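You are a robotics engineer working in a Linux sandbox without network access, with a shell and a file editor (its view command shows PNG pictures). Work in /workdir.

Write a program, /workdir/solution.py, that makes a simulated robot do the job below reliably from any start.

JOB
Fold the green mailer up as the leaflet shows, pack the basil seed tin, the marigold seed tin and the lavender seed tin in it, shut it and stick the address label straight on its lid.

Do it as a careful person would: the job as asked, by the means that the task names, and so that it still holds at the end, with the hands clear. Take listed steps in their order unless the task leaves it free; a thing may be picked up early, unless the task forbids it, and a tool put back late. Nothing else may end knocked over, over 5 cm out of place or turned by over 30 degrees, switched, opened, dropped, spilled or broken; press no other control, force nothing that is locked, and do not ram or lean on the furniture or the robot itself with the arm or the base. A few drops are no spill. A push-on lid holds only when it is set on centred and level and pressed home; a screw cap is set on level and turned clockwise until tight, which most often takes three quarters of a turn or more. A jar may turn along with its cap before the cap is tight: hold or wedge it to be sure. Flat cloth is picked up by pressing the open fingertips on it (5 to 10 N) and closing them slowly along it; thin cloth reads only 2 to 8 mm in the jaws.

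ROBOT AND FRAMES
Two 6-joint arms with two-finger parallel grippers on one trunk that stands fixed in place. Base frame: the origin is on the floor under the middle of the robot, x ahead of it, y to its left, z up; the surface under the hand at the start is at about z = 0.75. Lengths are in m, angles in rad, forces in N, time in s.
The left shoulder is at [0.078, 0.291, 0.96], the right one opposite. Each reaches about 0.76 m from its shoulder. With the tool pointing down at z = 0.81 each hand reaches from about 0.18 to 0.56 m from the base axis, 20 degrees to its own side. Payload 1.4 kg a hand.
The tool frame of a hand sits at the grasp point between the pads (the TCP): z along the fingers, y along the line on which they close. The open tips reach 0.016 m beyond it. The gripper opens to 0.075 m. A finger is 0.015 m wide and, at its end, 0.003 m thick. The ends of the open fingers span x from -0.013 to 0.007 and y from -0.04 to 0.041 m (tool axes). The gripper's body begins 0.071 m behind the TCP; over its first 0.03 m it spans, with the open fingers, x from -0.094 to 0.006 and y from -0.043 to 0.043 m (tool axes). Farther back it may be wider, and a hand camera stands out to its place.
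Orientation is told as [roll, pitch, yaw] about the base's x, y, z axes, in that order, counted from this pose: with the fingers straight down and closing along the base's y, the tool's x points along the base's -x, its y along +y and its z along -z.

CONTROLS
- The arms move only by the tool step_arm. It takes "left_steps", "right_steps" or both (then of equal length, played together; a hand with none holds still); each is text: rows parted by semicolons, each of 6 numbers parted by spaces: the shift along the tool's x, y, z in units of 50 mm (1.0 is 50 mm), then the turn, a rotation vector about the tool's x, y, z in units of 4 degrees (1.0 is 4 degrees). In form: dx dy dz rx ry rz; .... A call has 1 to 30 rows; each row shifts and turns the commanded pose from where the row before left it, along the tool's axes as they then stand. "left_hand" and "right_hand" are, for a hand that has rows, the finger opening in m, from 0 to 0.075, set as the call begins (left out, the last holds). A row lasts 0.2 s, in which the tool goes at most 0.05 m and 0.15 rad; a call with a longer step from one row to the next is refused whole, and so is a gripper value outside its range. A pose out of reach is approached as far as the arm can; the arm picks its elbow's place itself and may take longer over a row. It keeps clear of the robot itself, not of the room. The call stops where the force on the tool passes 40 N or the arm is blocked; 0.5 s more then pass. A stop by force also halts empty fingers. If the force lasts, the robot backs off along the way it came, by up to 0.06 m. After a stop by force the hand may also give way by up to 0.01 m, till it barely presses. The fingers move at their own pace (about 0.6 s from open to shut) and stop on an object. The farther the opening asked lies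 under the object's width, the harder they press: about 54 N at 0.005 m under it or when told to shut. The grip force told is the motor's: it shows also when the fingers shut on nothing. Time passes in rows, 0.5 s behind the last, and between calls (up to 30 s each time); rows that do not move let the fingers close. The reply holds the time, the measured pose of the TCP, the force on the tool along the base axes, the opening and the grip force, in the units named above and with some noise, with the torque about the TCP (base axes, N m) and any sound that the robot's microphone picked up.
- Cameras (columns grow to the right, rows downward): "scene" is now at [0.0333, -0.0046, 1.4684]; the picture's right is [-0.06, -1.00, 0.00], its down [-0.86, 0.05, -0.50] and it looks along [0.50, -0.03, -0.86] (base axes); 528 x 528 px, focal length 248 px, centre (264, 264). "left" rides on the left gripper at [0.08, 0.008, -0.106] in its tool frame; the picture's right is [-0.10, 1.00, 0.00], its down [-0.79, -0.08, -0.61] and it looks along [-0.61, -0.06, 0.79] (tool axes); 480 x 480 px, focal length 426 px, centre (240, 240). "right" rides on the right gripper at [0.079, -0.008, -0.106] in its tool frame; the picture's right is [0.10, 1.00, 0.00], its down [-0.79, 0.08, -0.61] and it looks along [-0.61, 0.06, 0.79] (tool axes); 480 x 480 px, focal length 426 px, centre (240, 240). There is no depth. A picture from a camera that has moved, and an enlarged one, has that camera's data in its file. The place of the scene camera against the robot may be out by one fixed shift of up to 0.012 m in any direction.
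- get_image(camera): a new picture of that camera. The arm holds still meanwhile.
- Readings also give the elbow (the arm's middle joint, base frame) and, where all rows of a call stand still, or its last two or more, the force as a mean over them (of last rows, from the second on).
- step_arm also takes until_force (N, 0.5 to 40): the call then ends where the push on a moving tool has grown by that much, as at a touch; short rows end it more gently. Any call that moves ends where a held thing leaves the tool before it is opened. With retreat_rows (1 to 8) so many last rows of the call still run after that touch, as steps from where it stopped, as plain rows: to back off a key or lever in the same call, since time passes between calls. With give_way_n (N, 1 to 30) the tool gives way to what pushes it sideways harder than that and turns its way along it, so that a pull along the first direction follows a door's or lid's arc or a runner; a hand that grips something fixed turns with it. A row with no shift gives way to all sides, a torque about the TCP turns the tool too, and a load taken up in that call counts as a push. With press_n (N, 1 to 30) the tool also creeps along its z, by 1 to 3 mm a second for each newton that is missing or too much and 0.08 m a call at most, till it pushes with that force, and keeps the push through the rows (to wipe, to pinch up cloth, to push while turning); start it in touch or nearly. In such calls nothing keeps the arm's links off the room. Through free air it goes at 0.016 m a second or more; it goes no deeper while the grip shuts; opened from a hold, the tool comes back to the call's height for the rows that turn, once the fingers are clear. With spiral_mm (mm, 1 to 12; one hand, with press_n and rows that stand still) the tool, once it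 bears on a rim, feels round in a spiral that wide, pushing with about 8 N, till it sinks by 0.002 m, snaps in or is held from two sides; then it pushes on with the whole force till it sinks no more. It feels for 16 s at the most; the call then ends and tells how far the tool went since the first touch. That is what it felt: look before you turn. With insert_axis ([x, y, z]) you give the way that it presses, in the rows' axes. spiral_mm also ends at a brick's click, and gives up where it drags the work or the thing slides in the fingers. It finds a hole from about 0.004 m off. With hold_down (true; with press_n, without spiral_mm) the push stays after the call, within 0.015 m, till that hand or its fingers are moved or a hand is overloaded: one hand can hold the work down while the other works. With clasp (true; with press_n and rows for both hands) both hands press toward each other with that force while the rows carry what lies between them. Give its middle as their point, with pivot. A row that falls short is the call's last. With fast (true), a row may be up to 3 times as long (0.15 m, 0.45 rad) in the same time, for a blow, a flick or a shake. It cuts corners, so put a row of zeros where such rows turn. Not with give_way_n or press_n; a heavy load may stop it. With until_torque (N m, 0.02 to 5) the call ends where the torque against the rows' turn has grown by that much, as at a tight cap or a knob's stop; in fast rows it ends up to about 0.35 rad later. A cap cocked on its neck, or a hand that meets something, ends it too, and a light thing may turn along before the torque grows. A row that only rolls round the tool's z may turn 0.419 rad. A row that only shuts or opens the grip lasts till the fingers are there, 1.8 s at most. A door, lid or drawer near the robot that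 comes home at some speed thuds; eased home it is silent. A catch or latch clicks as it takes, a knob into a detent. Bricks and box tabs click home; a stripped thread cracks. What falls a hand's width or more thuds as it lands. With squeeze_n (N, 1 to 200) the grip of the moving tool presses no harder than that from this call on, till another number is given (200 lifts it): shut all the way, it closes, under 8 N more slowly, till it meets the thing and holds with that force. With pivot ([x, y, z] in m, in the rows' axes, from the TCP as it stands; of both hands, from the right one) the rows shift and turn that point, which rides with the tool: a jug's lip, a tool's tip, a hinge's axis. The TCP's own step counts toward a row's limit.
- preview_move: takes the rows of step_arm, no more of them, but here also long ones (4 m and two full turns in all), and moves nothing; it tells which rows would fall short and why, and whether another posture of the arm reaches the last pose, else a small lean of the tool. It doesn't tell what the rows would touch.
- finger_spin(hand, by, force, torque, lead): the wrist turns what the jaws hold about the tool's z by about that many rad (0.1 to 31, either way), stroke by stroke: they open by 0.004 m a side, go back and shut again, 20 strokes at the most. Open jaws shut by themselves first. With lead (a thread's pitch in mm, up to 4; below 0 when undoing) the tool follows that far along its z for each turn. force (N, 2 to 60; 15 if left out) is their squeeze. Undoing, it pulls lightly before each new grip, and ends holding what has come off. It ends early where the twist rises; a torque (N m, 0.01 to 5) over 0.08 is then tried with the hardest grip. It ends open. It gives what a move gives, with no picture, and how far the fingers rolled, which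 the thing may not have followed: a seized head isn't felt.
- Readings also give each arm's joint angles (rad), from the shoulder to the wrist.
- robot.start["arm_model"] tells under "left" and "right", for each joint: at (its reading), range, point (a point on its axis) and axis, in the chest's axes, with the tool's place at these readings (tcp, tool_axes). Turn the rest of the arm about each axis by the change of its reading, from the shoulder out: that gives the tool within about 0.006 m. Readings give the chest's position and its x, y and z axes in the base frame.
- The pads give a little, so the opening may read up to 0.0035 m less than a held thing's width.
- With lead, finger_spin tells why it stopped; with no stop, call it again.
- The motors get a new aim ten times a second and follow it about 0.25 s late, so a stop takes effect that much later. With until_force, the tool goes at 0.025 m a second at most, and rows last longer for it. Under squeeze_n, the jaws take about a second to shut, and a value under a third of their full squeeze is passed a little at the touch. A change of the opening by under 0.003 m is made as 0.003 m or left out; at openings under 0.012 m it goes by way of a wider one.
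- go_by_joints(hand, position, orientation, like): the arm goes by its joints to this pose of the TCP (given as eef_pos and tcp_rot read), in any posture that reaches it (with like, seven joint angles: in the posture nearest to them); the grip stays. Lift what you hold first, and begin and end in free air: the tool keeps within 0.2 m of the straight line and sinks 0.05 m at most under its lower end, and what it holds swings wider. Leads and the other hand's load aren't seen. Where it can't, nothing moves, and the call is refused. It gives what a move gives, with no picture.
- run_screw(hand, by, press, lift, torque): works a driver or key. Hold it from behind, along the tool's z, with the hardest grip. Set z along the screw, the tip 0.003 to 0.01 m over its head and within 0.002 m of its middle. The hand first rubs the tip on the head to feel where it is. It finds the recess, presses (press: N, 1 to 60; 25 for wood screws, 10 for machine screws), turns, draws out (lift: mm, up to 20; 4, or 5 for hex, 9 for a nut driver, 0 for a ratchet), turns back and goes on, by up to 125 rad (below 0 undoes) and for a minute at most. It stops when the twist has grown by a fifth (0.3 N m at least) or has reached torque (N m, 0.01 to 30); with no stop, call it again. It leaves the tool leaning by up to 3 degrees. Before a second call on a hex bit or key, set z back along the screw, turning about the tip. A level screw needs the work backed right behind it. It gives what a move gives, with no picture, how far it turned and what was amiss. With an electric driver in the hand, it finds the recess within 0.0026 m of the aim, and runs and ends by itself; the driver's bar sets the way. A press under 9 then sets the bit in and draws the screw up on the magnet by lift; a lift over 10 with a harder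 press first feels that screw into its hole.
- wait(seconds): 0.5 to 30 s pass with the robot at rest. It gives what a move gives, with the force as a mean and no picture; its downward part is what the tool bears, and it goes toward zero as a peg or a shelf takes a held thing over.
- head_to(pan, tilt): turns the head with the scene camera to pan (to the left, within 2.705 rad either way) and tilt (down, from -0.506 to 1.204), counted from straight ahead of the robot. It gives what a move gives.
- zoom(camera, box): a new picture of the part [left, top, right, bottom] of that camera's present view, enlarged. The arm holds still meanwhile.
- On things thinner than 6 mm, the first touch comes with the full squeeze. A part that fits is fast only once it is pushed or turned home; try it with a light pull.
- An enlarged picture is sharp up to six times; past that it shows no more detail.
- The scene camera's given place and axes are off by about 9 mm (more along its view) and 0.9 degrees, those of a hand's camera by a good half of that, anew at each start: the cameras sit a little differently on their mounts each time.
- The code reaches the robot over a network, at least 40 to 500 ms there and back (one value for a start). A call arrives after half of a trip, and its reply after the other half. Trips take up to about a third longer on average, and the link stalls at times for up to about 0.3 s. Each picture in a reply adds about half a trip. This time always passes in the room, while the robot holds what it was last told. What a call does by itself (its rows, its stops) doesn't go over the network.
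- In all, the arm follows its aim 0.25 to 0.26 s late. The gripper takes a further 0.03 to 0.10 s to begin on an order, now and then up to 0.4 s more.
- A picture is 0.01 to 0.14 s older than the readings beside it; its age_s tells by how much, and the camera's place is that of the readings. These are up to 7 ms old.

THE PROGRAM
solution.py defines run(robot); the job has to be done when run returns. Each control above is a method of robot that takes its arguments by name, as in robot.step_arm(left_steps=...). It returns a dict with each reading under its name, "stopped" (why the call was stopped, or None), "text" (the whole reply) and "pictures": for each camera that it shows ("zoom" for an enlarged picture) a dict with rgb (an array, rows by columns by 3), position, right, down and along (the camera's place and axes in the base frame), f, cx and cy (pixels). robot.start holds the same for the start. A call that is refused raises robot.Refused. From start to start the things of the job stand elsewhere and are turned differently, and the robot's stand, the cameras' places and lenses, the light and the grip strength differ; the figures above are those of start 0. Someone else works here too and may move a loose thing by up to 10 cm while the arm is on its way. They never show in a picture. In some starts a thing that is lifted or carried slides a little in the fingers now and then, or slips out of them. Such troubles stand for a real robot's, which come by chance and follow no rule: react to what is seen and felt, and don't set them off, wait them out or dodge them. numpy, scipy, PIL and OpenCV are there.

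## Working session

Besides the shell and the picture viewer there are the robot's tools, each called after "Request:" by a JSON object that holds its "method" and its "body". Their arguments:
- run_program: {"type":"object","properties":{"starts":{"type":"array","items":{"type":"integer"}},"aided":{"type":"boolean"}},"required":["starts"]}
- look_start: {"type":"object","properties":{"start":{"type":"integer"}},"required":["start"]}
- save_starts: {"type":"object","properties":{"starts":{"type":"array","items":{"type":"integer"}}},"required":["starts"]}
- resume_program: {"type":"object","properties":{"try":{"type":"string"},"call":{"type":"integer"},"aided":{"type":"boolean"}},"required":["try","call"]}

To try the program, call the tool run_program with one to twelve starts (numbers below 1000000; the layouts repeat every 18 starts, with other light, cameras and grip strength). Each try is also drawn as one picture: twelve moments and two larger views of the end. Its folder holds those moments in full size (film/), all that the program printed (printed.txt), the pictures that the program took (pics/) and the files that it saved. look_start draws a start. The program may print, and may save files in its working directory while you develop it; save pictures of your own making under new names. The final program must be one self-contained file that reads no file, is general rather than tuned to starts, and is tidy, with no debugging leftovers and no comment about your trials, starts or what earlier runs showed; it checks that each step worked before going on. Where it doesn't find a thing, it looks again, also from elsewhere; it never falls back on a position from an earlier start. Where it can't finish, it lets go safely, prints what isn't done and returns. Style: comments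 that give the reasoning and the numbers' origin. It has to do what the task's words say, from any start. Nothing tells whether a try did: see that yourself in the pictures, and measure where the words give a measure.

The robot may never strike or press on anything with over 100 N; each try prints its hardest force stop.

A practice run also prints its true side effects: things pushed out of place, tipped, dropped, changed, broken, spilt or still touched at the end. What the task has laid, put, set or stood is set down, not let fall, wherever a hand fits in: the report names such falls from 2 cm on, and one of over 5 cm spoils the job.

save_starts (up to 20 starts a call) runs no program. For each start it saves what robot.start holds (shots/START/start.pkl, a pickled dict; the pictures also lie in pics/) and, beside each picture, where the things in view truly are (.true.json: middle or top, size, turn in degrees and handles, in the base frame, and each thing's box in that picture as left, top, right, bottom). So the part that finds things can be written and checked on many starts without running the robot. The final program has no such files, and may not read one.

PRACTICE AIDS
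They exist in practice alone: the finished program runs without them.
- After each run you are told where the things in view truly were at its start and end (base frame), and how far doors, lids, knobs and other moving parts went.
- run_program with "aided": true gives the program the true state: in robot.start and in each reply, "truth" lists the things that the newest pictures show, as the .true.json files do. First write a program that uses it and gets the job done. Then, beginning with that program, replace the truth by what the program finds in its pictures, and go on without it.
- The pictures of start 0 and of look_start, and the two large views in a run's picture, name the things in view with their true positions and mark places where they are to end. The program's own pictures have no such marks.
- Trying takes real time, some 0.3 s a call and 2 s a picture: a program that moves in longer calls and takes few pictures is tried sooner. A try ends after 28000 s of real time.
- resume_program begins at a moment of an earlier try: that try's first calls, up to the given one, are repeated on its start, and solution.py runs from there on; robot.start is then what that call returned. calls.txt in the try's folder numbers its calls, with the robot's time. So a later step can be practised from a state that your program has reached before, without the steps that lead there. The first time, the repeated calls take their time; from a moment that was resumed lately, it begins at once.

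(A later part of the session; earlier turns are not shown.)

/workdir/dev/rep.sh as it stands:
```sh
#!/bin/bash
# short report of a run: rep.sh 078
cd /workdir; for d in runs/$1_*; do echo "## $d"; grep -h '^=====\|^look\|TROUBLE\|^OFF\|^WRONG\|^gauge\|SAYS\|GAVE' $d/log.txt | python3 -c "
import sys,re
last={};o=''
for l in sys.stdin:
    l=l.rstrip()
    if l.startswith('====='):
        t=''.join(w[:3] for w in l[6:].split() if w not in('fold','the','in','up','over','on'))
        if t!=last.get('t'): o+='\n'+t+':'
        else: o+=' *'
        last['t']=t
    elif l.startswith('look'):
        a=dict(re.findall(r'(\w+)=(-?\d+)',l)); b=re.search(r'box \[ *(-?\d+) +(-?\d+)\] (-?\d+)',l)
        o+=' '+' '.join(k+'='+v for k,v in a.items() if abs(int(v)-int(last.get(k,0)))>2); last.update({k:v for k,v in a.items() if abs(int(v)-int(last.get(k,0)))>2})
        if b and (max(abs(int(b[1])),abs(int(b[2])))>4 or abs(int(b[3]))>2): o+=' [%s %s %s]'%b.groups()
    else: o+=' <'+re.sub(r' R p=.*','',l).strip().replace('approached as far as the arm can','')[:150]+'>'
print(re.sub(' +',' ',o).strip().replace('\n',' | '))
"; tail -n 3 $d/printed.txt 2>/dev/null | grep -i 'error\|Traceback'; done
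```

```bash
cd /workdir && cat src/e_eyes.py; dev/rep.sh 082 | cut -c1-260
```

```text
# ---------------------------------------------------------------- keeping track

WORKPLACE = np.array([420, -60, TABLE_Z])  # the middle of what the two arms reach
ALL_OVER = [WORKPLACE + (0, y, 0) for y in (0, 330, -280)]


class Watcher(Body):
    """Knows the room. frame and angles are the mailer as it was last seen, or as a step should have left it."""

    def __init__(self, robot):
        super().__init__(robot)
        self.arms = {side: hand.arm for side, hand in self.hands.items()}
        self.frame, self.angles, self.seen_angles = None, dict.fromkeys(PANELS, 0), dict.fromkeys(PANELS, 0)
        self.calibration, self.packed, self.peeled = None, set(), False
        # Until the table has been seen, the hands keep above anything that may stand on it.
        self.table, self.things = block((700, 0, TABLE_Z + 30), (1000, 3000, 200)), {}

    def blocks(self):
        mailer = [] if self.frame is None else mailer_blocks(self.frame, self.angles)
        return [self.table, *ROBOT, *self.things.values(), *mailer]

    def park(self, *sides):
        for side in sides:
            hand = self.hands[side]
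            if np.abs(hand.goal - PARKED).max() > .01:
                try:
                    self.travel(side, PARKED, self.blocks())
                except Trouble:
                    # The mailer may not be as it was expected; from higher up it matters less.
                    with suppress(Trouble):
                        self.move({side: shift(0, 0, 60) @ hand.tip})
                    self.travel(side, PARKED, [self.table, *ROBOT, *self.things.values()])

    def zoom(self, point, half):
        """An enlarged scene picture that spans half to either side of a point."""
        lens, seen = self.robot.start["pictures"]["scene"], apply(inverse(self.calibration.scene), point)
        size = len(lens["rgb"])
        radius = int(np.clip(half * lens["f"] / seen[2], size / 12, size / 2))
        u, v = np.clip(seen[:2] / seen[2] * lens["f"] + (lens["cx"], lens["cy"]), radius, size - radius).astype(int).tolist()
        data = self.robot.zoom(camera="scene", box=[u - radius, v - radius, u + radius, v + radius])["pictures"]["zoom"]
        self.last = data  #D
        return Picture(data, self.calibration.scene)

    def overview(self):
        return self.zoom(WORKPLACE, 660)

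    def hand_picture(self, side):
        """A picture of the hand's camera, and the joint readings that go with it."""
        arm, data = self.arms[side], self.robot.get_image(camera=NAME[side])["pictures"][NAME[side]]
        q = arm.refine(camera_pose(data) @ inverse(arm.lens) @ TIP, self.hands[side].q)
        q = q - PLAY * self.hands[side].lead / SLACK
        self.last = data  #D
        return Picture(data, arm.camera(q)), q

    def views(self, half, points):
        """Pictures of the points with each point: the scene camera's and, if they don't serve, a hand's from above."""
        for point in points:
            yield self.zoom(point, half), point
        for point in points:
            side = LEFT if point[1] > 0 else RIGHT
            toward = unit([*(self.arms[side].foot - point[:2]), 0])
            try:
                # The point is then in the upper half of the picture, clear of the fingers.
                self.travel(side, hand_pose(point, Z + .3 * toward, toward) @ shift(44, 0, -184), self.blocks(), 75)
                picture, _ = self.hand_picture(side)
            except Trouble:
                continue
            finally:
                self.park(side)
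            yield picture, point

    def seek(self, what, find, half, points):
        for picture, point in self.views(half, points):
            found = find(picture, point)
            if found is not None:
                return found
        raise Trouble(f"the {what} is nowhere to be seen")

    def sight_blank(self):
        """Finds the flat blank with the scene camera, and tells whether it still lies where it lay."""
        for half in (290, 330, 260, 400):
            frame = find_mailer(self.overview(), {}, range(-180, 180, 6))
            picture = self.zoom(apply(frame, (0, 60, 0)), half)
            frame, _ = refine_mailer(picture, frame, {}, (20, 12, 6, 3))
            fit = fit_camera(picture, frame, 12)
            if fit:
                frame = box_frame(*place_of(self.calibration.scene @ inverse(fit[0])))
                if self.frame is not None and (gap(frame, self.frame) < np.array([4, 1])).all():
                    return True
                self.calibration.new_place(frame, *fit)
                self.frame = self.calibration.frame
                return False
        raise Trouble("the flat mailer is not in view")

    def calibrate(self, side):
        """The readings put a hand up to 25 mm from where it is, so each arm views the blank from many sides."""
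        for _ in range(3):
            known = len(self.calibration.views)
            for q in survey_views(self.arms[side], self.frame, self.obstacles(side, self.blocks()), 16):
                try:
                    self.travel(side, q, self.blocks())
                except Trouble:
                    continue
                self.call("wait", seconds=.5)
                picture, q = self.hand_picture(side)
                fit = fit_camera(picture, self.frame, 45 if len(self.calibration.views) < known + 3 else 20)
                callog(self, side, picture, q, fit)  #D
                if fit:
                    self.calibration.add(side, q, *fit)
                    self.frame = self.calibration.frame
            self.park(side)
            count = len(self.calibration.views)
            if not self.sight_blank():
                self.calibration.forget(known, count)
                self.frame = self.calibration.frame
            elif count - known >= 10:
                return
        raise Trouble(f"the {NAME[side]} arm could not be measured against the mailer")

    def see_room(self):
        """The table's edge, and what the arms and the mailer have to keep away from."""
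        picture = self.overview()
        self.edge, self.backdrop = find_table_edge(picture, self.frame), (blind_spots(picture, self.frame), picture.f, picture.centre)
        self.table = block((self.edge + 500, 0, TABLE_Z - 50), (1000, 3000, 100))
        self.things["leaflet"] = block((find_leaflet(picture, self.frame) + 70, 0, TABLE_Z + 150), (140, 1000, 400))
        self.note(self.seek("tray", lambda picture, _: find_tray(picture), 660, ALL_OVER), None)
        self.note(None, self.seek("label", lambda picture, point: find_label(picture, point, 650, TABLE_Z + FEEDER_TOP), 660, ALL_OVER))

    def note(self, tray, label):
        """New poses of the tray and of the label on its feeder; None for one that was not seen."""
        if tray is not None:
            self.tray, self.things["tray"] = tray, block(tray @ shift(0, 0, 20), (TRAY_SIDE + 6, TRAY_SIDE + 6, 42))
        if label is not None:
            self.label, self.things["feeder"] = label, block(label @ shift(24, 0, -FEEDER_TOP / 2), (145, 120, FEEDER_TOP))

    def survey(self):
        self.park(RIGHT, LEFT)
        self.call("head_to", pan=-.08, tilt=1.05)  # toward the workplace
        self.calibration = Calibration(self.arms, camera_pose(self.robot.get_image(camera="scene")["pictures"]["scene"]))
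        self.sight_blank()
        self.see_room()
        for side in (RIGHT, LEFT):
            self.calibrate(side)
        self.see_room()

    def look(self):
        """With the hands out of the way, sees where the things are and how far the mailer has got."""
        self.park(RIGHT, LEFT)
        picture = self.overview()
        self.note(find_tray(picture), None if self.peeled else find_label(picture, self.label[:3, 3], 170, TABLE_Z + FEEDER_TOP))
        pixels = np.argwhere(picture.mailer())[:, ::-1]
        middle = picture.cast((pixels.min(0) + pixels.max(0)) / 2, TABLE_Z)
        self.watched = middle, np.ptp(pixels, axis=0).max() / 2 / picture.scale(middle) + 45
        picture = self.zoom(*self.watched)
        self.was_green = cv2.dilate(picture.green.astype(np.uint8), disc(6 * picture.scale(middle))) > 0
        guesses = [self.angles] + [self.seen_angles] * (self.angles != self.seen_angles)
        before = self.frame, [dict(guess) for guess in guesses], picture.taken_over(*self.backdrop)  #D
        self.frame, self.angles = Tracker(picture, picture.taken_over(*self.backdrop)).track(self.frame, guesses)
        looklog(self, picture, *before)  #D
        self.seen_angles = dict(self.angles)
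        if self.angles["tuck"] > 60 and self.angles["lid"] < 20:
            inside = find_tins(picture, self.frame[:3, 3], 75, 2)
            self.packed |= {name for name, foot in inside.items() if (np.abs(apply(inverse(self.frame), foot)[:2]) < (68, 42)).all()}

    def glance(self):
        """Someone may move the mailer while a hand is on its way. The arms hide some green, but add none."""
        picture = self.zoom(*self.watched)
        scale = picture.scale(self.watched[0])
        near = cv2.dilate(picture.silhouette(self.frame, self.angles).astype(np.uint8), disc(40 * scale)) > 0
        area = tidy(picture.green & near & ~self.was_green, 0, 1.5 * scale).sum() / scale ** 2
        glancelog(self, area)  #D
        if area > 250:
            raise Trouble("the mailer has been moved")
## runs/082_start27
frowal: * * front=88 Rfe=-12 Lfe=-12 | bacwal: <OFF [-1. 2. -0.] tuck 0(+49)> * <TROUBLE the jaws did not get hold of the lid> front=84 <OFF [-1. -0. -0.] Lfe -12(+17)> * back=78 lid=-36 tuck=7 <OFF [ 1. 0. -1.] Rfe -12(+12) Lfe -12(+16)> | rigfroear: * front=
## runs/082_start35
frowal: front=86 | bacwal: * back=80 lid=-36 tuck=7 | rigfroear: * front=79 Rfe=91 | rigbacear: * back=71 Rbe=87 | leffroear: * Lfe=89 | lefbacear: * * * * back=66 Lbe=91 | creriginnwal: * Ri=91 | rolrigsidwal: <SAYS 596 stopped in row 3 (right hand): the held
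## runs/082_start36
frowal: front=89 Rfe=-12 Lfe=-12 | bacwal: * back=80 lid=-37 tuck=5 Rbe=-6 | rigfroear: front=86 Lbe=-6 * front=79 Rfe=88 | rigbacear: back=70 Rbe=91 | leffroear: * Lfe=90 | lefbacear: * Lbe=90 | creriginnwal: * Ri=88 | rolrigsidwal: <SAYS 481 stopped in row 3
## runs/082_start40
frowal: * * <SAYS 116 stopped in row 3 (right hand): the held thing left the tool; the commanded pose is now the measured one> front=88 Rfe=-10 Lfe=-10 | bacwal: front=85 * back=79 lid=-36 tuck=6 | rigfroear: * front=80 Rfe=91 | rigbacear: back=69 Rbe=86 | lef
```

```bash
cd /workdir && dev/rep.sh 082; ls runs/082_start27 | head -100; cat dev/seg.sh
```

```text
## runs/082_start27
frowal: * * front=88 Rfe=-12 Lfe=-12 | bacwal: <OFF [-1. 2. -0.] tuck 0(+49)> * <TROUBLE the jaws did not get hold of the lid> front=84 <OFF [-1. -0. -0.] Lfe -12(+17)> * back=78 lid=-36 tuck=7 <OFF [ 1. 0. -1.] Rfe -12(+12) Lfe -12(+16)> | rigfroear: * front=80 Rfe=90 | rigbacear: * back=70 Rbe=91 | leffroear: * Lfe=90 | lefbacear: * Lbe=89 | creriginnwal: * Ri=88 | rolrigsidwal: <SAYS 620 heard: click, click> front=89 back=87 lid=-43 Ro=89 Rt=87 Ri=92 | crelefinnwal: * Li=88 | rollefsidwal: <SAYS 758 heard: click, click> Lo=89 Lt=87 Li=92 <OFF [ 1. 1. -1.] Rw 0(+15)> | lefwin: <OFF [-0. 0. -1.] Rw 0(+16) Lw 0(+16)> * back=91 lid=-16 Lw=86 *  | rigwin: Rt=95 Ri=85 Rw=81 <OFF [-0. 1. -0.] Lw 88(+8)> * Rw=96 | tuc: lid=-45 tuck=83 Lt=96 Li=84 | pacbastin: *  | pacmartin:  | paclavtin: <OFF [ 0. 1. -0.] lid -45(+7) Lw 88(+3)> | shulid: * lid=91 tuck=89 <OFF [ 1. 0. -0.] lid 91(-16)> * lid=81 tuck=97 *  | stilab: lid=91 tuck=89 <OFF [ 2. -0. -0.] lid 91(-15)> | shulid: lid=83 tuck=96 <OFF [ 2. 1. -0.] lid 83(-8)> <GAVE UP could not shut the lid>
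## runs/082_start35
frowal: front=86 | bacwal: * back=80 lid=-36 tuck=7 | rigfroear: * front=79 Rfe=91 | rigbacear: * back=71 Rbe=87 | leffroear: * Lfe=89 | lefbacear: * * * * back=66 Lbe=91 | creriginnwal: * Ri=91 | rolrigsidwal: <SAYS 596 stopped in row 3 (right hand): the held thing left the tool; the commanded pose is now the measured one> <SAYS 628 heard: click, click> <SAYS 628 stopped in row 5 (right hand): the arm was blocked (hand on something outside); the commanded pose is now the measured one> <TROUBLE a move was stopped: stopped in row 5 (right hand): the arm was blocked (hand on something outside); the commanded pose is now the measured one> front=87 back=87 lid=-43 Ro=89 Rt=86 | crelefinnwal: * <SAYS 672 the left forearm leant on something, up to 4 N> <SAYS 673 the left forearm leant on something, up to 4 N> <TROUBLE the edge of a flap could not be pried up> * <TROUBLE the edge of a flap could not be pried up> * <TROUBLE the edge of a flap could not be pried up> * <TROUBLE the edge of a flap could not be pried up> Ri=94 Li=4 <GAVE UP could not crease the left inner wall>
## runs/082_start36
frowal: front=89 Rfe=-12 Lfe=-12 | bacwal: * back=80 lid=-37 tuck=5 Rbe=-6 | rigfroear: front=86 Lbe=-6 * front=79 Rfe=88 | rigbacear: back=70 Rbe=91 | leffroear: * Lfe=90 | lefbacear: * Lbe=90 | creriginnwal: * Ri=88 | rolrigsidwal: <SAYS 481 stopped in row 3 (right hand): the held thing left the tool; the commanded pose is now the measured one> <SAYS 513 heard: click, click> front=89 back=87 lid=-44 Ro=89 Rt=87 Ri=92 | crelefinnwal: Li=88 | rollefsidwal: <SAYS 613 stopped in row 3 (left hand): the held thing left the tool; the commanded pose is now the measured one> <SAYS 644 heard: click, click> Lo=89 Lt=86 Li=93 <OFF [ 0. 1. -0.] Lw 0(+12)> | lefwin: back=91 lid=-18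 tuck=9 Lt=95 Li=85 Lw=79 * Lw=87 * lid=-15 Lw=96 <OFF [-1. 1. -0.] Lw 96(+7)> | rigwin: Rt=95 Ri=85 Rw=78 * Rw=95 | tuc: * lid=-44 tuck=82 | pacbastin: <TROUBLE the tin has been moved> * <TROUBLE the tin has been moved> * <TROUBLE the tin has been moved> * <TROUBLE the tin has been moved> <GAVE UP could not pack the basil tin>
## runs/082_start40
frowal: * * <SAYS 116 stopped in row 3 (right hand): the held thing left the tool; the commanded pose is now the measured one> front=88 Rfe=-10 Lfe=-10 | bacwal: front=85 * back=79 lid=-36 tuck=6 | rigfroear: * front=80 Rfe=91 | rigbacear: back=69 Rbe=86 | leffroear: * Lfe=88 | lefbacear: * * * * back=42 Lbe=82 | bacwal: * <TROUBLE the jaws did not get hold of the lid> Rfe=83 * <TROUBLE the jaws did not get hold of the lid> front=76 * <TROUBLE the jaws did not get hold of the lid> Rfe=80 <GAVE UP could not fold up the back wall>
calls.txt
data.pkl
film
film.png
forces.txt
log.txt
m0.jpg
m1.jpg
m2.jpg
m3.jpg
m4.jpg
m5.jpg
m6.jpg
pics
printed.txt
s1.pkl
s10.pkl
s11.pkl
s12.pkl
s13.pkl
s14.pkl
s15.pkl
s16.pkl
s17.pkl
s18.pkl
s19.pkl
s2.pkl
s20.pkl
s21.pkl
s22.pkl
s23.pkl
s24.pkl
s25.pkl
s26.pkl
s27.pkl
s28.pkl
s29.pkl
s3.pkl
s30.pkl
s31.pkl
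s32.pkl
s33.pkl
s34.pkl
s35.pkl
s36.pkl
s4.pkl
s5.pkl
s6.pkl
s7.pkl
s8.pkl
s9.pkl
solution.py
start.pkl
#!/bin/bash
# seg.sh run 'step words' [nth]: the log of one step
awk -v pat="$2" -v n="${3:-0}" '/^=====/{on=($0~pat); if(on)k++; if(n&&k!=n)on=0} on' /workdir/runs/$1/log.txt | grep -v 'SAVED\|^glance 0' | sed 's/array//g; s/np.float64//g; s/  */ /g; s/\[ /[/g; s/ tilt 0$//; s/ | box \[-\?[012] -\?[012]\] -\?[01]$//; s/rot=[01] //g; s/ (the readings are.*//' | cut -c1-${W:-170}
```

```bash
cd /workdir && cat src/a_geo.py
```

```text
"""Fold the green mailer, pack three seed tins, shut it and label it.

Lengths are in mm, angles in degrees (joints in rad), forces in N. A pose is a 4 x 4 matrix.
The box frame has its origin on the table under the middle of the mailer's floor, x to the right
along the front wall, y toward the lid and z up. "side" is +1 for right and -1 for left.
"""
import re
from contextlib import suppress

import cv2
import numpy as np
from scipy.ndimage import map_coordinates
from scipy.optimize import least_squares
from scipy.spatial.distance import cdist
from scipy.spatial.transform import Rotation

X, Y, Z = np.eye(3)
RIGHT, LEFT = 1, -1
NAME = {RIGHT: "right", LEFT: "left"}
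TABLE_Z = 750.0  # given with the task


class Trouble(Exception):
    """A step could not be done as planned; the caller looks again and decides."""


# ---------------------------------------------------------------- geometry

def sin(deg):
    return np.sin(np.radians(deg))


def cos(deg):
    return np.cos(np.radians(deg))


def unit(v):
    return np.asarray(v, float) / np.linalg.norm(v)


def cross(a, b):
    return np.array([a[1] * b[2] - a[2] * b[1], a[2] * b[0] - a[0] * b[2], a[0] * b[1] - a[1] * b[0]])


def exp_rot(v):
    """Rotation matrix of a rotation vector in rad."""
    t = np.linalg.norm(v)
    if t < 1e-12:
        return np.eye(3)
    k = np.array([[0, -v[2], v[1]], [v[2], 0, -v[0]], [-v[1], v[0], 0]]) / t
    return np.eye(3) + np.sin(t) * k + (1 - np.cos(t)) * k @ k


def log_rot(r):
    return Rotation.from_matrix(r).as_rotvec()


def pose(r=np.eye(3), p=(0, 0, 0)):
    t = np.eye(4)
    t[:3, :3], t[:3, 3] = r, p
    return t


def shift(x, y, z):
    return pose(p=(x, y, z))


def turn(axis, deg, about=(0, 0, 0)):
    r = exp_rot(np.asarray(axis, float) * np.radians(deg))
    return pose(r, about - r @ about)


def inverse(t):
    return pose(t[:3, :3].T, -t[:3, :3].T @ t[:3, 3])


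def apply(t, points):
    """Moves points by a pose, or by each of a stack of poses."""
    return np.asarray(points, float) @ np.swapaxes(t[..., :3, :3], -1, -2) + (t[:3, 3] if t.ndim == 2 else t[:, None, :3, 3])


def nudge(x):
    """A small pose from three shifts (mm) and three turns (mrad)."""
    return pose(exp_rot(np.asarray(x[3:]) / 1000), x[:3])


def nudge_of(t):
    return np.r_[t[:3, 3], log_rot(t[:3, :3]) * 1000]


def blend(a, b, f):
    w = log_rot(b[:3, :3] @ a[:3, :3].T)
    return pose(exp_rot(w * f) @ a[:3, :3], a[:3, 3] + f * (b[:3, 3] - a[:3, 3]))


def gap(a, b):
    """Distance (mm) and angle (degrees) between two poses."""
    return np.linalg.norm(a[:3, 3] - b[:3, 3]), np.degrees(np.linalg.norm(log_rot(a[:3, :3] @ b[:3, :3].T)))


def hand_pose(tip, back, camera):
    """Pose of the fingertips: back points from them to the wrist, camera roughly to the camera's side."""
    z = -unit(back)
    x = unit(camera - (np.dot(camera, z)) * z)
    return pose(np.c_[x, cross(z, x), z], tip)


def box_frame(x, y, yaw):
    """Box frame in the base frame; yaw 0 has the lid pointing straight away from the robot."""
    x, y, yaw = np.broadcast_arrays(x, y, yaw)
    o = 0.0 * x
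    rows = [[sin(yaw), cos(yaw), o, x], [-cos(yaw), sin(yaw), o, y], [o, o, o + 1, o + TABLE_Z], [o, o, o, o + 1]]
    return np.moveaxis(np.array(rows), (0, 1), (-2, -1))


def place_of(frame):
    return np.array([frame[0, 3], frame[1, 3], np.degrees(np.arctan2(frame[1, 1], frame[0, 1]))])


# ---------------------------------------------------------------- the mailer
# Measured on enlarged pictures of the flat blank. The card is 2 thick and bends about its middle.

FLOOR_X, FLOOR_Y = 85.75, 53.5  # creases of the side walls, and of the front and back walls
WALL = 49.7                     # height of the walls
EAR_X, TOP_X, INNER_X = 83.3, 135.7, 140.5
LID_Y, WING_X, TUCK_Y = 103.4, 77.3, 207.0
MID = 1.0


def both_halves(half):
    return half + [(-x, y) for x, y in reversed(half)]


def mailer_panels():
    """name: (parent, point on the crease, axis of folding up, outline in the flat blank)."""
    ear = [(EAR_X, 55.2), (128.5, 55.3), (132.3, 59.2), (132.3, 86.2), (107.8, 100.2), (EAR_X, 102.0)]
    tuck = [(73.3, TUCK_Y), (73.3, 233), (71, 242), (64, 250), (53, 253.3)]
    wing = [(WING_X, 104.5), (88.5, 109.5), (99.5, 119.5), (109.5, 134), (119.1, 149.8), (119.1, 189.4), (WING_X, 204.7)]
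    panels = {
        "floor": (None, None, None, both_halves([(FLOOR_X, -FLOOR_Y), (FLOOR_X, FLOOR_Y)])),
        "front": ("floor", (0, -FLOOR_Y), -X, both_halves([(EAR_X, -103.0), (EAR_X, -FLOOR_Y)])),
        "back": ("floor", (0, FLOOR_Y), X, both_halves([(EAR_X, FLOOR_Y), (EAR_X, LID_Y)])),
        "lid": ("back", (0, LID_Y), X, both_halves([(WING_X, LID_Y), (WING_X, TUCK_Y)])),
        "tuck": ("lid", (0, TUCK_Y), X, both_halves(tuck))}
    for side in (RIGHT, LEFT):
        def strip(x0, x1, y0, y1):
            return [(x0, -y0), (x1, -y1), (x1, y1), (x0, y0)]
        parts = {"front ear": ("front", EAR_X, [(x, -y) for x, y in reversed(ear)]),
                 "back ear": ("back", EAR_X, ear),
                 "outer": ("floor", FLOOR_X, strip(FLOOR_X, TOP_X, 53.8, 53.8)),
                 "top": (("outer", side), TOP_X, strip(TOP_X, INNER_X, 51.8, 51.5)),
                 "inner": (("top", side), INNER_X, strip(INNER_X, 188.5, 51.5, 48.3)),
                 "wing": ("lid", WING_X, wing)}
        for name, (parent, crease, outline) in parts.items():
            outline = [(side * x, y) for x, y in outline][::side]
            panels[name, side] = (parent, (side * crease, 0), -side * Y, outline)
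    return {name: (parent, at and np.array([*at, MID]), axis, np.array([(x, y, MID) for x, y in outline]))
            for name, (parent, at, axis, outline) in panels.items()}


PANELS = mailer_panels()


def panel_poses(angles):
    """For each panel, the pose that takes its points from the flat blank to the box frame."""
    poses = {"floor": np.eye(4)}
    for name, (parent, at, axis, _) in PANELS.items():
        if parent:
            poses[name] = poses[parent] @ turn(axis, angles.get(name, 0), at)
    return poses


def rolled(angles, side):
    return angles["outer", side] > 85


# ---------------------------------------------------------------- the arms

TIP = shift(0, 0, 16)  # the fingertips end 16 beyond the TCP
DOWN = np.diag([-1.0, 1, -1])
JOINTS = [0, 1, 3, 4, 5, 6]  # the third of the seven readings is a dummy
# From readings of small free moves and of pressing on the table: a joint stays put until its aim
# leads by SLACK (rad), and gives way by 1 / STIFFNESS (rad per N mm).
SLACK = np.array([.005, .020, .010, .009, .011, .011])
STIFFNESS = np.array([70, 70, 70, 10, 10.5, 10]) * 1000.0
LEVER = np.array([450, 450, 400, 250, 200, 100])  # about how far a rad of each joint moves the hand
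# How an arm differs from its readings, from fits to hand pictures. The rows: the joints' zeros (mrad), their
# sag (mrad per N m), and the places of the hand's camera and of the whole arm (mm and mrad).
USUAL_ERRORS = np.array([[0, 0, 5, 0, 0, 0], [0, .8, .8, 8.5, 4, 0], [0, 0, 0, 0, 0, 0], [5, 0, -3, 0, -18, 0]])
ERROR_SPREADS = np.array([[10, 10, 12, 50, 30, 60], [.1, .7, 1.5, 3, 5, .1], [4, 4, 7, 5, 5, 5], [14, 5, 3, 6, 3, .1]])
PLAY = np.array([1.5, 1.2, .3, 0, 1.3, 1.5]) / 1000  # rad by which a joint trails its motor


def tcp_pose(reply, name):
    return pose(Rotation.from_euler("xyz", reply[name + "_tcp_rot"]).as_matrix() @ DOWN, np.array(reply[name + "_eef_pos"]) * 1000)


def camera_pose(data):
    axes = Rotation.from_matrix(np.c_[data["right"], data["down"], data["along"]]).as_matrix()
    return pose(axes, np.array(data["position"]) * 1000)


class Arm:
    """Kinematics of one arm, with the errors of its readings as far as they have been measured."""

    def __init__(self, start, side):
        self.side, self.name = side, NAME[side]
        model, chest = start["arm_model"][self.name], np.array(start["chest position"])
        self.at, self.range = np.array(model["at"])[JOINTS], np.array(model["range"])[JOINTS]
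        self.points = (np.array(model["point"])[JOINTS] + chest) * 1000
        self.axes = np.array([unit(a) for a in np.array(model["axis"])[JOINTS]])
        axes = Rotation.from_matrix(np.array(model["tool_axes"]).T).as_matrix()
        self.tool = pose(axes, (np.array(model["tcp"]) + chest) * 1000)
        self.lens = inverse(tcp_pose(start, self.name)) @ camera_pose(start["pictures"][self.name])
        self.set_errors(np.zeros(24))
        # Link lengths for the closed-form solution, with the upper arm upright and the rest level.
        tcp, p, _ = self.chain([0, 0, np.pi / 2, 0, np.pi / 2, 0])
        self.foot, self.shoulder = p[0, :2], np.array([p[1, 0] - p[0, 0], p[1, 2]])
        self.upper, self.fore = np.linalg.norm(p[2] - p[1]), np.linalg.norm(p[3] - p[2])
        self.crook = np.arctan2(p[3, 2] - p[2, 2], p[3, 0] - p[2, 0])
        self.knuckle = p[4, 0] - p[3, 0]
        self.wrist = apply(inverse(tcp @ TIP), [p[4, 0], p[5, 1], p[5, 2]])

    def set_errors(self, x):
        """x counts in spreads from what is usual."""
        offset, sag, mount, stand = USUAL_ERRORS + ERROR_SPREADS * x.reshape(4, 6)
        self.offset, self.sag, self.mount = offset / 1000, sag / 1000, nudge(mount)
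        self.stand = shift(*self.points[0]) @ nudge(stand) @ shift(*-self.points[0])
        self.unstand = inverse(self.stand)

    def chain(self, q):
        """TCP pose, and a point and the direction of each joint's axis."""
        r, p, points, axes = np.eye(3), np.zeros(3), [], []
        for point, axis, angle in zip(self.points, self.axes, q - self.at):
            points.append(r @ point + p)
            axes.append(r @ axis)
            step = exp_rot(axis * angle)
            p, r = p + r @ (point - step @ point), r @ step
        return pose(r, p) @ self.tool, np.array(points), np.array(axes)

    def jacobian(self, q):
        tcp, points, axes = self.chain(q)
        tip = tcp @ TIP
        return np.vstack([np.cross(axes, tip[:3, 3] - points).T, axes.T]), tip

    def gravity(self, q):
        """Rough torque of the arm's weight about each joint (N m); it only has to scale the sag."""
        tcp, p, axes = self.chain(q)
        at = np.array([p[1], (p[1] + p[2]) / 2, (p[2] + p[3]) / 2, (p[3] + p[4]) / 2, p[5], p[5] + 40 * tcp[:3, 2]])
        mass = np.array([0, 1.4, 1.0, .45, .4, .7])
        return np.array([cross(mass[j:] @ (at[j:] - p[j]), -.00981 * Z) @ axes[j] for j in range(6)])

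    def true_joints(self, q):
        return q + self.offset + self.sag * self.gravity(q)

    def tip(self, q):
        """Where the fingertips truly are at the joint readings q."""
        return self.stand @ self.chain(self.true_joints(q))[0] @ TIP

    def camera(self, q):
        return self.tip(q) @ inverse(TIP) @ self.lens @ self.mount

    def closed_form(self, tip):
        """True joint angles, elbow up, and the room (rad) left to limits, full stretch and singular poses.
        Takes one pose or a stack of them."""
        def dot(a, b):
            return (a * b).sum(-1)

        tip = self.unstand @ tip
        x, z = tip[..., :3, 0], tip[..., :3, 2]
        wrist = tip[..., :3, :3] @ self.wrist + tip[..., :3, 3]
        out = (wrist - [*self.foot, 0]) * [1, 1, 0]
        radius = np.sqrt(dot(out, out))
        u = out / radius[..., None]
        n = u[..., [1, 0, 2]] * [-1, 1, 0]
        pitch = np.arctan2(-z[..., 2], dot(z, u))
        a5 = u * np.sin(pitch)[..., None] + Z * np.cos(pitch)[..., None]
        r = radius - self.shoulder[0] - self.knuckle * np.cos(pitch)
        h = wrist[..., 2] - self.shoulder[1] + self.knuckle * np.sin(pitch)
        c = (r * r + h * h - self.upper ** 2 - self.fore ** 2) / (2 * self.upper * self.fore)
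        bend = np.arccos(np.clip(c, -1, 1))
        q2 = np.arctan2(r, h) - np.arctan2(self.fore * np.sin(bend), self.upper + self.fore * np.cos(bend))
        q3, q5 = bend + self.crook, np.arccos(np.clip(self.side * dot(z, n), -1, 1))
        # The left arm is the mirror image of the right one.
        q = np.stack([self.side * np.arctan2(u[..., 1], u[..., 0]), q2, q3, pitch + np.pi / 2 - q2 - q3, q5,
                      self.side * np.arctan2(dot(x, np.cross(a5, z)), -dot(x, a5))], -1)
        low, high = self.range.T + self.offset
        return q, np.min([np.minimum(q - low, high - q).min(-1), np.where(c < 1, bend - .25, .75 - c),
                          np.minimum(q5, np.pi - q5) - .25, (radius - 90) / 150], 0)

    def regular(self, q):
        """Whether rows can lead through q: elbow and wrist bent, the wrist in front of the shoulder."""
        out = self.shoulder[0] + self.upper * np.sin(q[1]) + self.fore * np.sin(q[1] + q[2] - self.crook)
        return q[2] - self.crook > .2 and .2 < q[4] < np.pi - .2 and out + self.knuckle * np.sin(q[1] + q[2] + q[3]) > 70

    def refine(self, tip, q):
        for _ in range(6):
            j, now = self.jacobian(q)
            error = np.r_[tip[:3, 3] - now[:3, 3], log_rot(tip[:3, :3] @ now[:3, :3].T)]
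            if np.abs(error[:3]).max() < .01 and np.abs(error[3:]).max() < 1e-4:
                break
            q = q + np.linalg.lstsq(j, error, rcond=1e-6)[0]
        return q

    def solve(self, tip):
        """Joint readings at which the fingertips are truly at this pose."""
        q, room = self.closed_form(tip)
        if room > -.1:
            q = self.refine(self.unstand @ tip, q)
            q = q - self.offset - self.sag * self.gravity(q)
            if min((q - self.range[:, 0]).min(), (self.range[:, 1] - q).min()) > .025:
                return q
        raise Trouble(f"the {self.name} hand can't reach {np.round(tip[:3, 3])}")

    def room(self, tips):
        return self.closed_form(np.array(tips))[1].min()
```

```bash
cd /workdir && cat src/b_motion.py
```

```text
# ---------------------------------------------------------------- keeping clear

def block(centre, size):
    """An obstacle: centre is a pose or a point."""
    centre = np.asarray(centre, float)
    return inverse(centre if centre.ndim == 2 else shift(*centre)), np.array(size) / 2


ROBOT = [block((-30, 0, 700), (90, 90, 1400)), block((50, 0, 825), (240, 850, 80))]  # its pole and its shoulders' plate


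def mailer_blocks(frame, angles, above=-np.inf):
    """The panels that reach higher than above."""
    poses = panel_poses(angles)
    return [block(frame @ poses[name] @ shift(*(p.min(0) + p.max(0)) / 2), np.ptp(p, axis=0) + 2 * Z)
            for name, (_, _, _, p) in PANELS.items() if apply(poses[name], p)[:, 2].max() > above]


# Balls (x, y, z, radius) that fill a finger and the hand, from the fingertips; after the given sizes and
# the hand cameras' pictures. A finger is a wedge: straight on the camera's side, sloping on the other.
FINGER = np.array([(0, 1, -4, 5), (-3, 2, -15, 8), (-11, 3, -28, 13), (-6, 6, -45, 12), (-32, 6, -48, 12),
                   (-8, 11, -66, 15), (-42, 11, -67, 15), (-78, 12, -74, 16)], float)
PALM = np.array([(x, y, -92, 22) for x in (-14, -45, -76) for y in (-26, 0, 26)] +
                [(-44, 0, -128, 31), (-44, 0, -155, 31), (20, 0, -136, 14), (50, 0, -136, 14), (86, 0, -135, 27)], float)


def hand_balls(width):
    finger = FINGER + (0, width / 2, 0, 0)
    return np.vstack([finger, finger * (1, -1, 1, 1), PALM])


def placed(balls, at):
    return np.c_[apply(at, balls[:, :3]), balls[:, 3]]


def arm_balls(arm, q, width):
    """Balls that fill the hand, the wrist and forearm, and the upper arm with the shoulder."""
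    tcp, p, axes = arm.chain(arm.true_joints(q))
    tcp, p = arm.stand @ tcp, apply(arm.stand, p)
    wrist = p[4] + axes[4] * ((p[5] - p[4]) @ axes[4])
    fore = [wrist + np.outer([-20, 18, 55], axes[4]), p[3] + np.outer([-20, 20], axes[3]), np.linspace(p[2], p[3], 7)]
    upper = [np.linspace(p[1], p[2], 5)[:-1], p[0] - np.outer([0, 45], Z)]
    return placed(hand_balls(width), tcp @ TIP), np.c_[np.vstack(fore), [44, 46, 50, 44, 44] + [38] * 7], np.c_[np.vstack(upper), np.full(6, 50)]


def apart(a, b):
    return (cdist(a[:, :3], b[:, :3]) - a[:, 3:] - b[:, 3]).min()


class Obstacles:
    def __init__(self, blocks, balls=np.array([[0, 0, 0, 0.0]])):
        self.blocks, self.balls = blocks, balls

    def distance(self, centres, radii=0):
        """From the blocks to a set of balls, or to each of a stack of sets."""
        least = np.inf
        for frame, half in self.blocks:
            beyond = np.abs(apply(frame, centres)) - half
            outside = np.sqrt((np.maximum(beyond, 0) ** 2).sum(-1))
            least = np.minimum(least, (outside + np.minimum(beyond.max(-1), 0) - radii).min(-1))
        return least

    def clearance(self, arm, q, width):
        hand, fore, upper = arm_balls(arm, q, width)
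        moving = np.vstack([hand, fore])
        return min(self.distance(moving[:, :3], moving[:, 3]), apart(self.balls, moving),
                   apart(upper, np.vstack([hand, self.balls])), apart(hand[-3:], fore[3:]) + 12)


def find_route(arm, start, goal, width, obstacles):
    """Joint-space corners from start to goal that keep clear; grows a tree from either end."""
    def clearance(q):
        return obstacles.clearance(arm, q, width)

    ends = [(q, clearance(q)) for q in (start, goal)]

    def free(a, b):
        for q in np.linspace(a, b, 2 + int(np.abs(b - a) @ LEVER / 14))[1:]:
            # 22 mm on the way, less only next to an end that is itself closer to something
            need = min([22] + [c - 2 + .05 * np.abs(q - end) @ LEVER for end, c in ends])
            if clearance(q) < need or not arm.regular(q):
                return False
        return True

    if free(start, goal):
        return [goal]
    random, trees = np.random.default_rng(0), ([[start]], [[goal]])
    for attempt in range(400):
        via = start + (goal - start) * random.choice([0, .5, 1]) + random.normal(size=6) * min(.15 + attempt / 150, .6)
        via = np.clip(via, arm.range[:, 0] + .1, arm.range[:, 1] - .1)
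        if not arm.regular(via) or clearance(via) < 22:
            continue
        ways = [min(tree, key=lambda way: np.abs(way[-1] - via) @ LEVER) for tree in trees]
        joined = [free(way[-1], via) for way in ways]
        if all(joined):
            corners, route = ways[0] + [via] + ways[1][::-1], [start]
            while len(corners) > 1:
                far = next(i for i in range(len(corners) - 1, 0, -1) if i == 1 or free(corners[0], corners[i]))
                corners = corners[far:]
                route.append(corners[0])
            return route[1:]
        for tree, way, ok in zip(trees, ways, joined):
            if ok:
                tree.append(way + [via])
    raise Trouble(f"no clear way for the {arm.name} hand")


# ---------------------------------------------------------------- choosing a place on the table

def card_points(angles):
    poses = panel_poses(angles)
    points = np.vstack([apply(poses[name], np.vstack([p, (p + np.roll(p, 1, 0)) / 2])) for name, (_, _, _, p) in PANELS.items()])
    return points[np.unique(np.round(points / 25), axis=0, return_index=True)[1]]


def grid(*axes):
    return np.stack(np.meshgrid(*axes), -1).reshape(-1, len(axes))


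class Role:
    """What a hand does in a part of a step: the telling poses (box frame) with their openings, the
    force with which it presses down in the first of them, and what the step needs to carry it out."""

    def __init__(self, side, poses, force=0, how=None):
        self.side, self.poses, self.force, self.how, self.tip = side, poses, force, how, poses[0][0]
        self.balls = np.vstack([placed(hand_balls(width), tip) for tip, width in poses])


def teams(workers, helpers, room=3):
    """The pairs of roles that the two hands can play without meeting."""
    return [(a, b) for a in workers for b in helpers if a.side != b.side and apart(a.balls, b.balls) > room]


def alone(*roles):
    return [(role,) for role in roles]


class Placer:
    """Rates places (x, y, yaw) of the mailer for a step. A step has parts, and each part is a list of
    the teams that could do it. A rating of 1 is ample room, 0 is none."""

    def __init__(self, arms, things, edge, angles):
        self.arms, self.things, self.edge = arms, Obstacles([*ROBOT, *things]), edge
        self.card, self.robot = card_points(angles), Obstacles(ROBOT)
        # The floor may overhang the table's edge until the folded lid brings the weight forward.
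        self.footing = [(x, y, 0) for x in (-35, 35) for y in (-50 if angles["tuck"] > 60 else -20, 50)]

    def on_table(self, places):
        frames = box_frame(*places.T)
        supported = apply(frames, self.footing)[..., 0].min(-1) - self.edge
        return np.minimum(1 + supported / 15, .3 + self.things.distance(apply(frames, self.card)) / 20)

    def bound(self, role, places):
        """Ratings of the hand and the joints; quick, for many places at once."""
        frames, rating = box_frame(*places.T), np.ones(len(places))
        for tip, _ in role.poses:
            left = rating > 0
            rating[left] = np.minimum(rating[left], self.arms[role.side].closed_form(frames[left] @ tip)[1] / .3)
        if role.force:  # it needs the table under it
            rating = np.minimum(rating, ((frames @ role.tip)[:, 0, 3] - self.edge - 5) / 25)
        left = rating > 0
        rating[left] = np.minimum(rating[left], self.things.distance(apply(frames[left], role.balls[:, :3]), role.balls[:, 3]) / 25)
        return rating

    def whole_arm(self, role, place):
        """The rating of the rest of the arm, and the balls that the hand and the forearm fill."""
        frame, arm, rating, filled = box_frame(*place), self.arms[role.side], 1, []
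        tray = Obstacles([block(frame @ shift(0, 0, 25), (174, 108, 52))])
        for tip, width in role.poses:
            q = arm.closed_form(frame @ tip)[0] - arm.offset
            hand, fore, upper = arm_balls(arm, q, width)
            filled.append((hand, fore))
            rating = min(rating, self.things.distance(fore[:, :3], fore[:, 3]) / 25, apart(upper, hand) / 25, apart(hand[-3:], fore[3:]) / 15,
                         ((fore[:, 2] - fore[:, 3]).min() - TABLE_Z) / 25, tray.distance(fore[:, :3], fore[:, 3]) / 15)
            if tip[2, 3] < 15 or tip is role.tip:
                # Near its base an arm is so stiff that a touch some mm too deep stops it; 0.6 mm per N is ample.
                j = arm.jacobian(q)[0][:3]
                rating = min(rating, (np.linalg.eigvalsh(j / STIFFNESS @ j.T)[0] - .1) / .5)
            # The robot checks the aim, which lies far below a hand that presses, and it goes by its readings.
            if tip is role.tip:
                q = q - role.force * j[2] / STIFFNESS
                rating = min(rating, .4 + min((q - arm.range[:, 0]).min(), (arm.range[:, 1] - q).min()) / .15)
            aimed = placed(hand_balls(width), arm.chain(q)[0] @ TIP)
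            rating = min(rating, .2 + self.robot.distance(aimed[:, :3], aimed[:, 3]) / 20)
        return rating, *map(np.vstack, zip(*filled))

    def together(self, team, place, known):
        """The rating of a team's arms; known keeps those of single roles at this place."""
        known.update({role: self.whole_arm(role, place) for role in team if role not in known})
        ratings, hands, fores = zip(*[known[role] for role in team])
        if len(team) == 1 or min(ratings) < 0:
            return min(ratings)
        return min(*ratings, apart(fores[0], np.vstack([hands[1], fores[1]])) / 20, apart(hands[0], fores[1]) / 20)

    def bounds(self, part, places):
        """A row of bounds for each team."""
        known = {role: self.bound(role, places) for role in {role for team in part for role in team}}
        return np.array([np.minimum(known[team[0]], known[team[-1]]) for team in part])

    def cast(self, parts, place, bounds=None, least=0):
        """The rating of a place, and the best team for each part. Of teams that are as good, the first."""
        rating, chosen = 1, []
        for part, bound in zip(parts, bounds or [self.bounds(part, place[None])[:, 0] for part in parts]):
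            top, best, known = least, None, {}
            for k in np.argsort(-bound, kind="stable"):
                if min(bound[k], rating) <= top or len(known) > (25 if bounds else 200):
                    break
                score = min(bound[k], self.together(part[k], place, known))
                if score > top:
                    top, best = score, part[k]
            if not best:
                return 0, None
            rating = min(rating, top)
            chosen.append(best)
        return rating, chosen

    def best(self, parts, near):
        """The best place and its rating; of equally good ones, the nearest."""
        best, top, rated = near, -np.inf, 0
        coarse = grid(np.arange(self.edge + 20, 520, 14), np.arange(-300, 170, 16), np.arange(-108, 61, 6))
        for fine in (False, True):
            places = best + grid(*np.outer([5, 6, 2], np.arange(-2, 3))) if fine else coarse
            places = places[self.on_table(places) > 0]
            for part in parts:
                places = places[self.bounds(alone(*{team[0] for team in part}), places).max(0) > 0]
            bounds = [self.bounds(part, places) for part in parts]
            bound = np.min([self.on_table(places)] + [b.max(0) for b in bounds], 0)
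            cost = np.hypot(*(places - near)[:, :2].T) / 1500 + np.abs(places - near)[:, 2] / 400
            for k in np.argsort(cost - bound)[:120]:
                if bound[k] - cost[k] > top:
                    rating = min(bound[k], self.cast(parts, places[k], [b[:, k] for b in bounds], max(0, top + cost[k]))[0])
                    if rating > 0 and rating - cost[k] > top:
                        best, top, rated = places[k], rating - cost[k], rating
        return best, rated

    def way(self, start, goal, grips):
        """Places that lead round the other things toward goal, as far as one of the teams reaches, and that team."""
        vias = (start + goal) / 2 + grid(*np.outer([25, 25, (goal - start)[2] / 10], np.arange(-4, 5)))
        f = np.linspace(0, 1, 13)[:, None, None]
        ways = np.swapaxes((1 - f) ** 2 * start + 2 * f * (1 - f) * (2 * vias - (start + goal) / 2) + f ** 2 * goal, 0, 1)
        lack = 1 - np.minimum(self.on_table(ways.reshape(-1, 3)), 1).reshape(len(ways), -1)
        length = np.linalg.norm(np.diff(ways, axis=1) * [1, 1, 2], axis=2).sum(1)
        way = ways[np.argmin((lack ** 2).sum(1) + length / 300)]

        def merit(ratings):
            ratings = np.minimum.accumulate(ratings)
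            count = (ratings > .15).sum()
            return count + min(ratings[count - 1], .6) if count else 0

        bounds, top, best, known = self.bounds(grips, way), 2, None, [{} for _ in way]
        for k in sorted(range(len(grips)), key=lambda k: -merit(bounds[k])):
            if merit(bounds[k]) > top:
                for i in range(0, int(merit(bounds[k])), 2):
                    bounds[k, i] = min(bounds[k, i], self.together(grips[k], way[i], known[i]))
                if merit(bounds[k]) > top:
                    top, best = merit(bounds[k]), grips[k]
        if not best:
            raise Trouble("the mailer can't be moved from where it lies")
        return way[:int(top)], best


# ---------------------------------------------------------------- moving

def between(a, b, step, twist):
    """Poses after a up to b, at most step mm and twist degrees apart."""
    distance, angle = gap(a, b)
    n = max(1, int(np.ceil(max(distance / step, angle / twist))))
    return [blend(a, b, k / n) for k in range(1, n + 1)]


class Hand:
    """One arm's readings and orders. Its soft, sticky joints are aimed beyond where they are to go:
    by the slack, by what the wanted push bends them, and by a trim learnt from the readings."""

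    def __init__(self, start, side):
        self.arm, self.side, self.name, self.adrift = Arm(start, side), side, NAME[side], False
        self.read(start)
        self.start_anew()

    def read(self, reply):
        self.tcp = tcp_pose(reply, self.name)
        # The pose is given with more digits than the joints.
        self.q = self.arm.refine(self.tcp @ TIP, np.array(reply[self.name + "_joint angles"])[JOINTS])
        self.width = reply[self.name + "_gripper_width"] * 1000
        self.force = np.array(reply[self.name + "_ft_force"])
        self.adrift |= f"{self.name} hand out of reach" in reply.get("text", "")

    def start_anew(self):
        """After a stop, the robot counts rows from where the hand is."""
        self.aim, self.goal, self.target = self.tcp, self.q, self.q
        self.lead, self.trim, self.push = np.zeros(6), np.zeros(6), np.zeros(3)

    @property
    def tip(self):
        return self.arm.tip(self.q)

    @property
    def wanted(self):
        return self.arm.tip(self.goal)

    @property
    def lag(self):
        return self.wanted[:3, 3] - self.tip[:3, 3]

    def aims(self, goals, push, trim):
        """TCP aims for a run of joint goals; push and trim fade to their new values over five rows."""
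        aims = []
        for k, goal in enumerate(goals, 1):
            f = min(1, k / min(5, len(goals)))
            force = self.push + f * (push - self.push)
            target = goal + self.trim + f * (trim - self.trim) + force @ self.arm.jacobian(goal)[0][:3] / STIFFNESS
            self.lead = np.clip(self.lead + 8 * (target - self.target), -SLACK, SLACK)
            self.target = target
            aims.append(self.arm.chain(target + self.lead)[0])
        self.goal, self.push, self.trim = goals[-1], push, trim
        return aims

    def row(self, aim):
        step, self.aim = inverse(self.aim) @ aim, aim
        return " ".join(f"{v:.5f}" for v in np.r_[step[:3, 3] / 50, np.degrees(log_rot(step[:3, :3])) / 4])

    def corrected_trim(self, limit, free=None):
        """The trim that takes up what the hand lacks (but not along free), pushing with limit N at most."""
        j, _ = self.arm.jacobian(self.q)
        error = j @ (self.goal - self.q)
        if free is not None:
            error[:3] -= free * (error[:3] @ free)
        trim = self.trim + .8 * np.linalg.solve(j, error)
        force = np.linalg.solve(j.T, STIFFNESS * trim)[:3]
        return trim * min(1, limit / (np.linalg.norm(force) + 1e-9))


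class Body:
    """Moves of one or both hands. Poses are those of the fingertips, in the base frame."""

    def __init__(self, robot):
        self.robot, self.clicks = robot, 0
        self.hands = {side: Hand(robot.start, side) for side in (RIGHT, LEFT)}

    def call(self, control, **arguments):
        try:
            reply = getattr(self.robot, control)(**arguments)
        except self.robot.Refused as refusal:
            for hand in self.hands.values():
                hand.start_anew()
                hand.adrift = True
            raise Trouble(f"a move was refused: {refusal}")
        for hand in self.hands.values():
            hand.read(reply)
        self.clicks += "".join(re.findall("heard:.*", reply["text"])).count("click")
        return reply

    def play(self, goals, widths={}, pushes={}, trims={}, **options):
        """Plays lists of joint goals, a row each. Pushes stay until changed, trims end unless given."""
        count = max(map(len, goals.values()))
        aims = {side: self.hands[side].aims(run + run[-1:] * (count - len(run)), np.array(pushes.get(side, self.hands[side].push), float),
                                            trims.get(side, np.zeros(6))) for side, run in goals.items()}
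        options.update({NAME[side] + "_hand": width / 1000 for side, width in widths.items()})
        hitches = 0
        while count:
            rows, numbers = {side: [] for side in aims}, []
            for k in range(count):
                # A call has up to 30 rows, each up to 50 mm and 8.6 degrees long.
                legs = {side: (self.hands[side].aim, run[k]) for side, run in aims.items()}
                parts = max(len(between(*leg, 48, 8.3)) for leg in legs.values())
                if len(numbers) + parts > 30:
                    break
                numbers += [k] * parts
                for side, leg in legs.items():
                    rows[side] += [self.hands[side].row(blend(*leg, (i + 1) / parts)) for i in range(parts)]
            stop = self.call("step_arm", **options, **{NAME[side] + "_steps": ";".join(run) for side, run in rows.items()})["stopped"]
            done = numbers[-1] + 1
            if stop and hitches < 3 and ("left the tool" in stop or not any(f"{NAME[side]} hand" in stop for side in goals)):
                # Card that gives way in the jaws ends a call, and so does a jolt of the hand that holds the
                # mailer down. Both hands then lose their aims, and take them up again.
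                row = re.search(r"row (\d+)", stop)
                done, hitches = numbers[min(int(row[1]), len(numbers)) - 1] if row else 0, hitches + 1
                for side, hand in self.hands.items():
                    aims.setdefault(side, [hand.aim] * count)
                    hand.aim = hand.tcp
            elif stop:
                for hand in self.hands.values():
                    hand.start_anew()
                raise Trouble(f"a move was stopped: {stop}")
            aims, count = {side: run[done:] for side, run in aims.items()}, count - done

    def joint_goals(self, paths, step):
        """Straight legs through each hand's poses; both hands take each leg in the same time."""
        paths = {side: [self.hands[side].wanted] + (p if isinstance(p, list) else [p]) for side, p in paths.items()}
        goals = {side: [] for side in paths}
        for k in range(max(map(len, paths.values())) - 1):
            legs = {side: (p + p[-1:] * (k + 1))[k:k + 2] for side, p in paths.items()}
            n = max(len(between(*leg, step, min(step * .4, 7))) for leg in legs.values())
            for side, leg in legs.items():
                goals[side] += [self.hands[side].arm.solve(blend(*leg, (i + 1) / n)) for i in range(n)]
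        return goals

    def move(self, paths, step=12, widths={}, pushes={}, keep=False):
        """step is the way per row of 0.2 s; keep retains the trims."""
        goals = {side: run + run[-1:] for side, run in self.joint_goals(paths, step).items()}
        self.play(goals, widths, pushes, {side: self.hands[side].trim * keep for side in paths})

    def follow(self, paths, limit, step=8, rows=2, free=None, widths={}, pushes={}):
        """Moves against a resistance: a few rows at a time, each time making up for the lag."""
        goals = self.joint_goals(paths, step)
        for first in range(0, max(map(len, goals.values())), rows):
            self.play({side: run[first:first + rows] for side, run in goals.items()}, {} if first else widths, pushes,
                      {side: self.hands[side].corrected_trim(limit, free) for side in paths})

    def settle(self, side, limit=4, within=1.2, rounds=3, free=None):
        hand = self.hands[side]
        for _ in range(rounds):
            lag = hand.lag if free is None else hand.lag - free * (hand.lag @ free)
            if np.linalg.norm(lag) < within:
                break
            self.play({side: [hand.goal] * 2}, trims={side: hand.corrected_trim(limit, free)})

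    def press(self, side, force, rows=5):
        hand = self.hands[side]
        self.play({side: [hand.goal] * rows}, pushes={side: force}, trims={side: hand.trim})

    def grip(self, side, width, squeeze=200):
        hand = self.hands[side]
        self.play({side: [hand.goal] * (6 if squeeze < 200 else 3)}, {side: width}, trims={side: hand.trim}, squeeze_n=squeeze)

    def obstacles(self, side, blocks):
        other = self.hands[-side]
        return Obstacles(blocks, np.vstack(arm_balls(other.arm, other.q, other.width)))

    def travel(self, side, goal, blocks, width=None):
        """Through free air to a pose or to joint angles, round the blocks and the other arm."""
        hand = self.hands[side]
        goal = hand.arm.solve(goal) if np.ndim(goal) == 2 else np.array(goal, float)
        route = find_route(hand.arm, hand.goal, goal, max(hand.width, width or 0), self.obstacles(side, blocks))
        goals = []
        for a, b in zip([hand.goal] + route, route):
            fine = np.linspace(a, b, 40)
            tcps = [hand.arm.chain(q)[0] for q in fine]
            # Rows of 35 mm or 7 degrees, and no joint faster than 0.12 rad a row.
            rows = np.cumsum([0] + [max(*(gap(s, t) / np.array([35, 7])), np.abs(fine[1] - a).max() / .12, 1e-6)
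                                    for s, t in zip(tcps, tcps[1:])])
            goals += [a + (b - a) * f for f in np.interp(np.linspace(0, rows[-1], int(rows[-1]) + 2), rows, np.linspace(0, 1, 40))]
        self.play({side: goals + [goal]}, {} if width is None else {side: width}, {side: np.zeros(3)})
        if hand.adrift or np.abs(hand.q - goal).max() > .08:
            # The robot has cut a row short and counts on from elsewhere; an absolute order sets that right.
            tcp = hand.arm.chain(goal)[0]
            self.call("go_by_joints", hand=hand.name, position=list(tcp[:3, 3] / 1000), like=list(np.insert(goal, 2, 0)),
                      orientation=list(Rotation.from_matrix(tcp[:3, :3] @ DOWN).as_euler("xyz")))
            hand.aim, hand.lead, hand.adrift = tcp, np.zeros(6), False
            if np.abs(hand.q - goal).max() > .08:
                raise Trouble(f"the {hand.name} hand did not get where it was sent")
```

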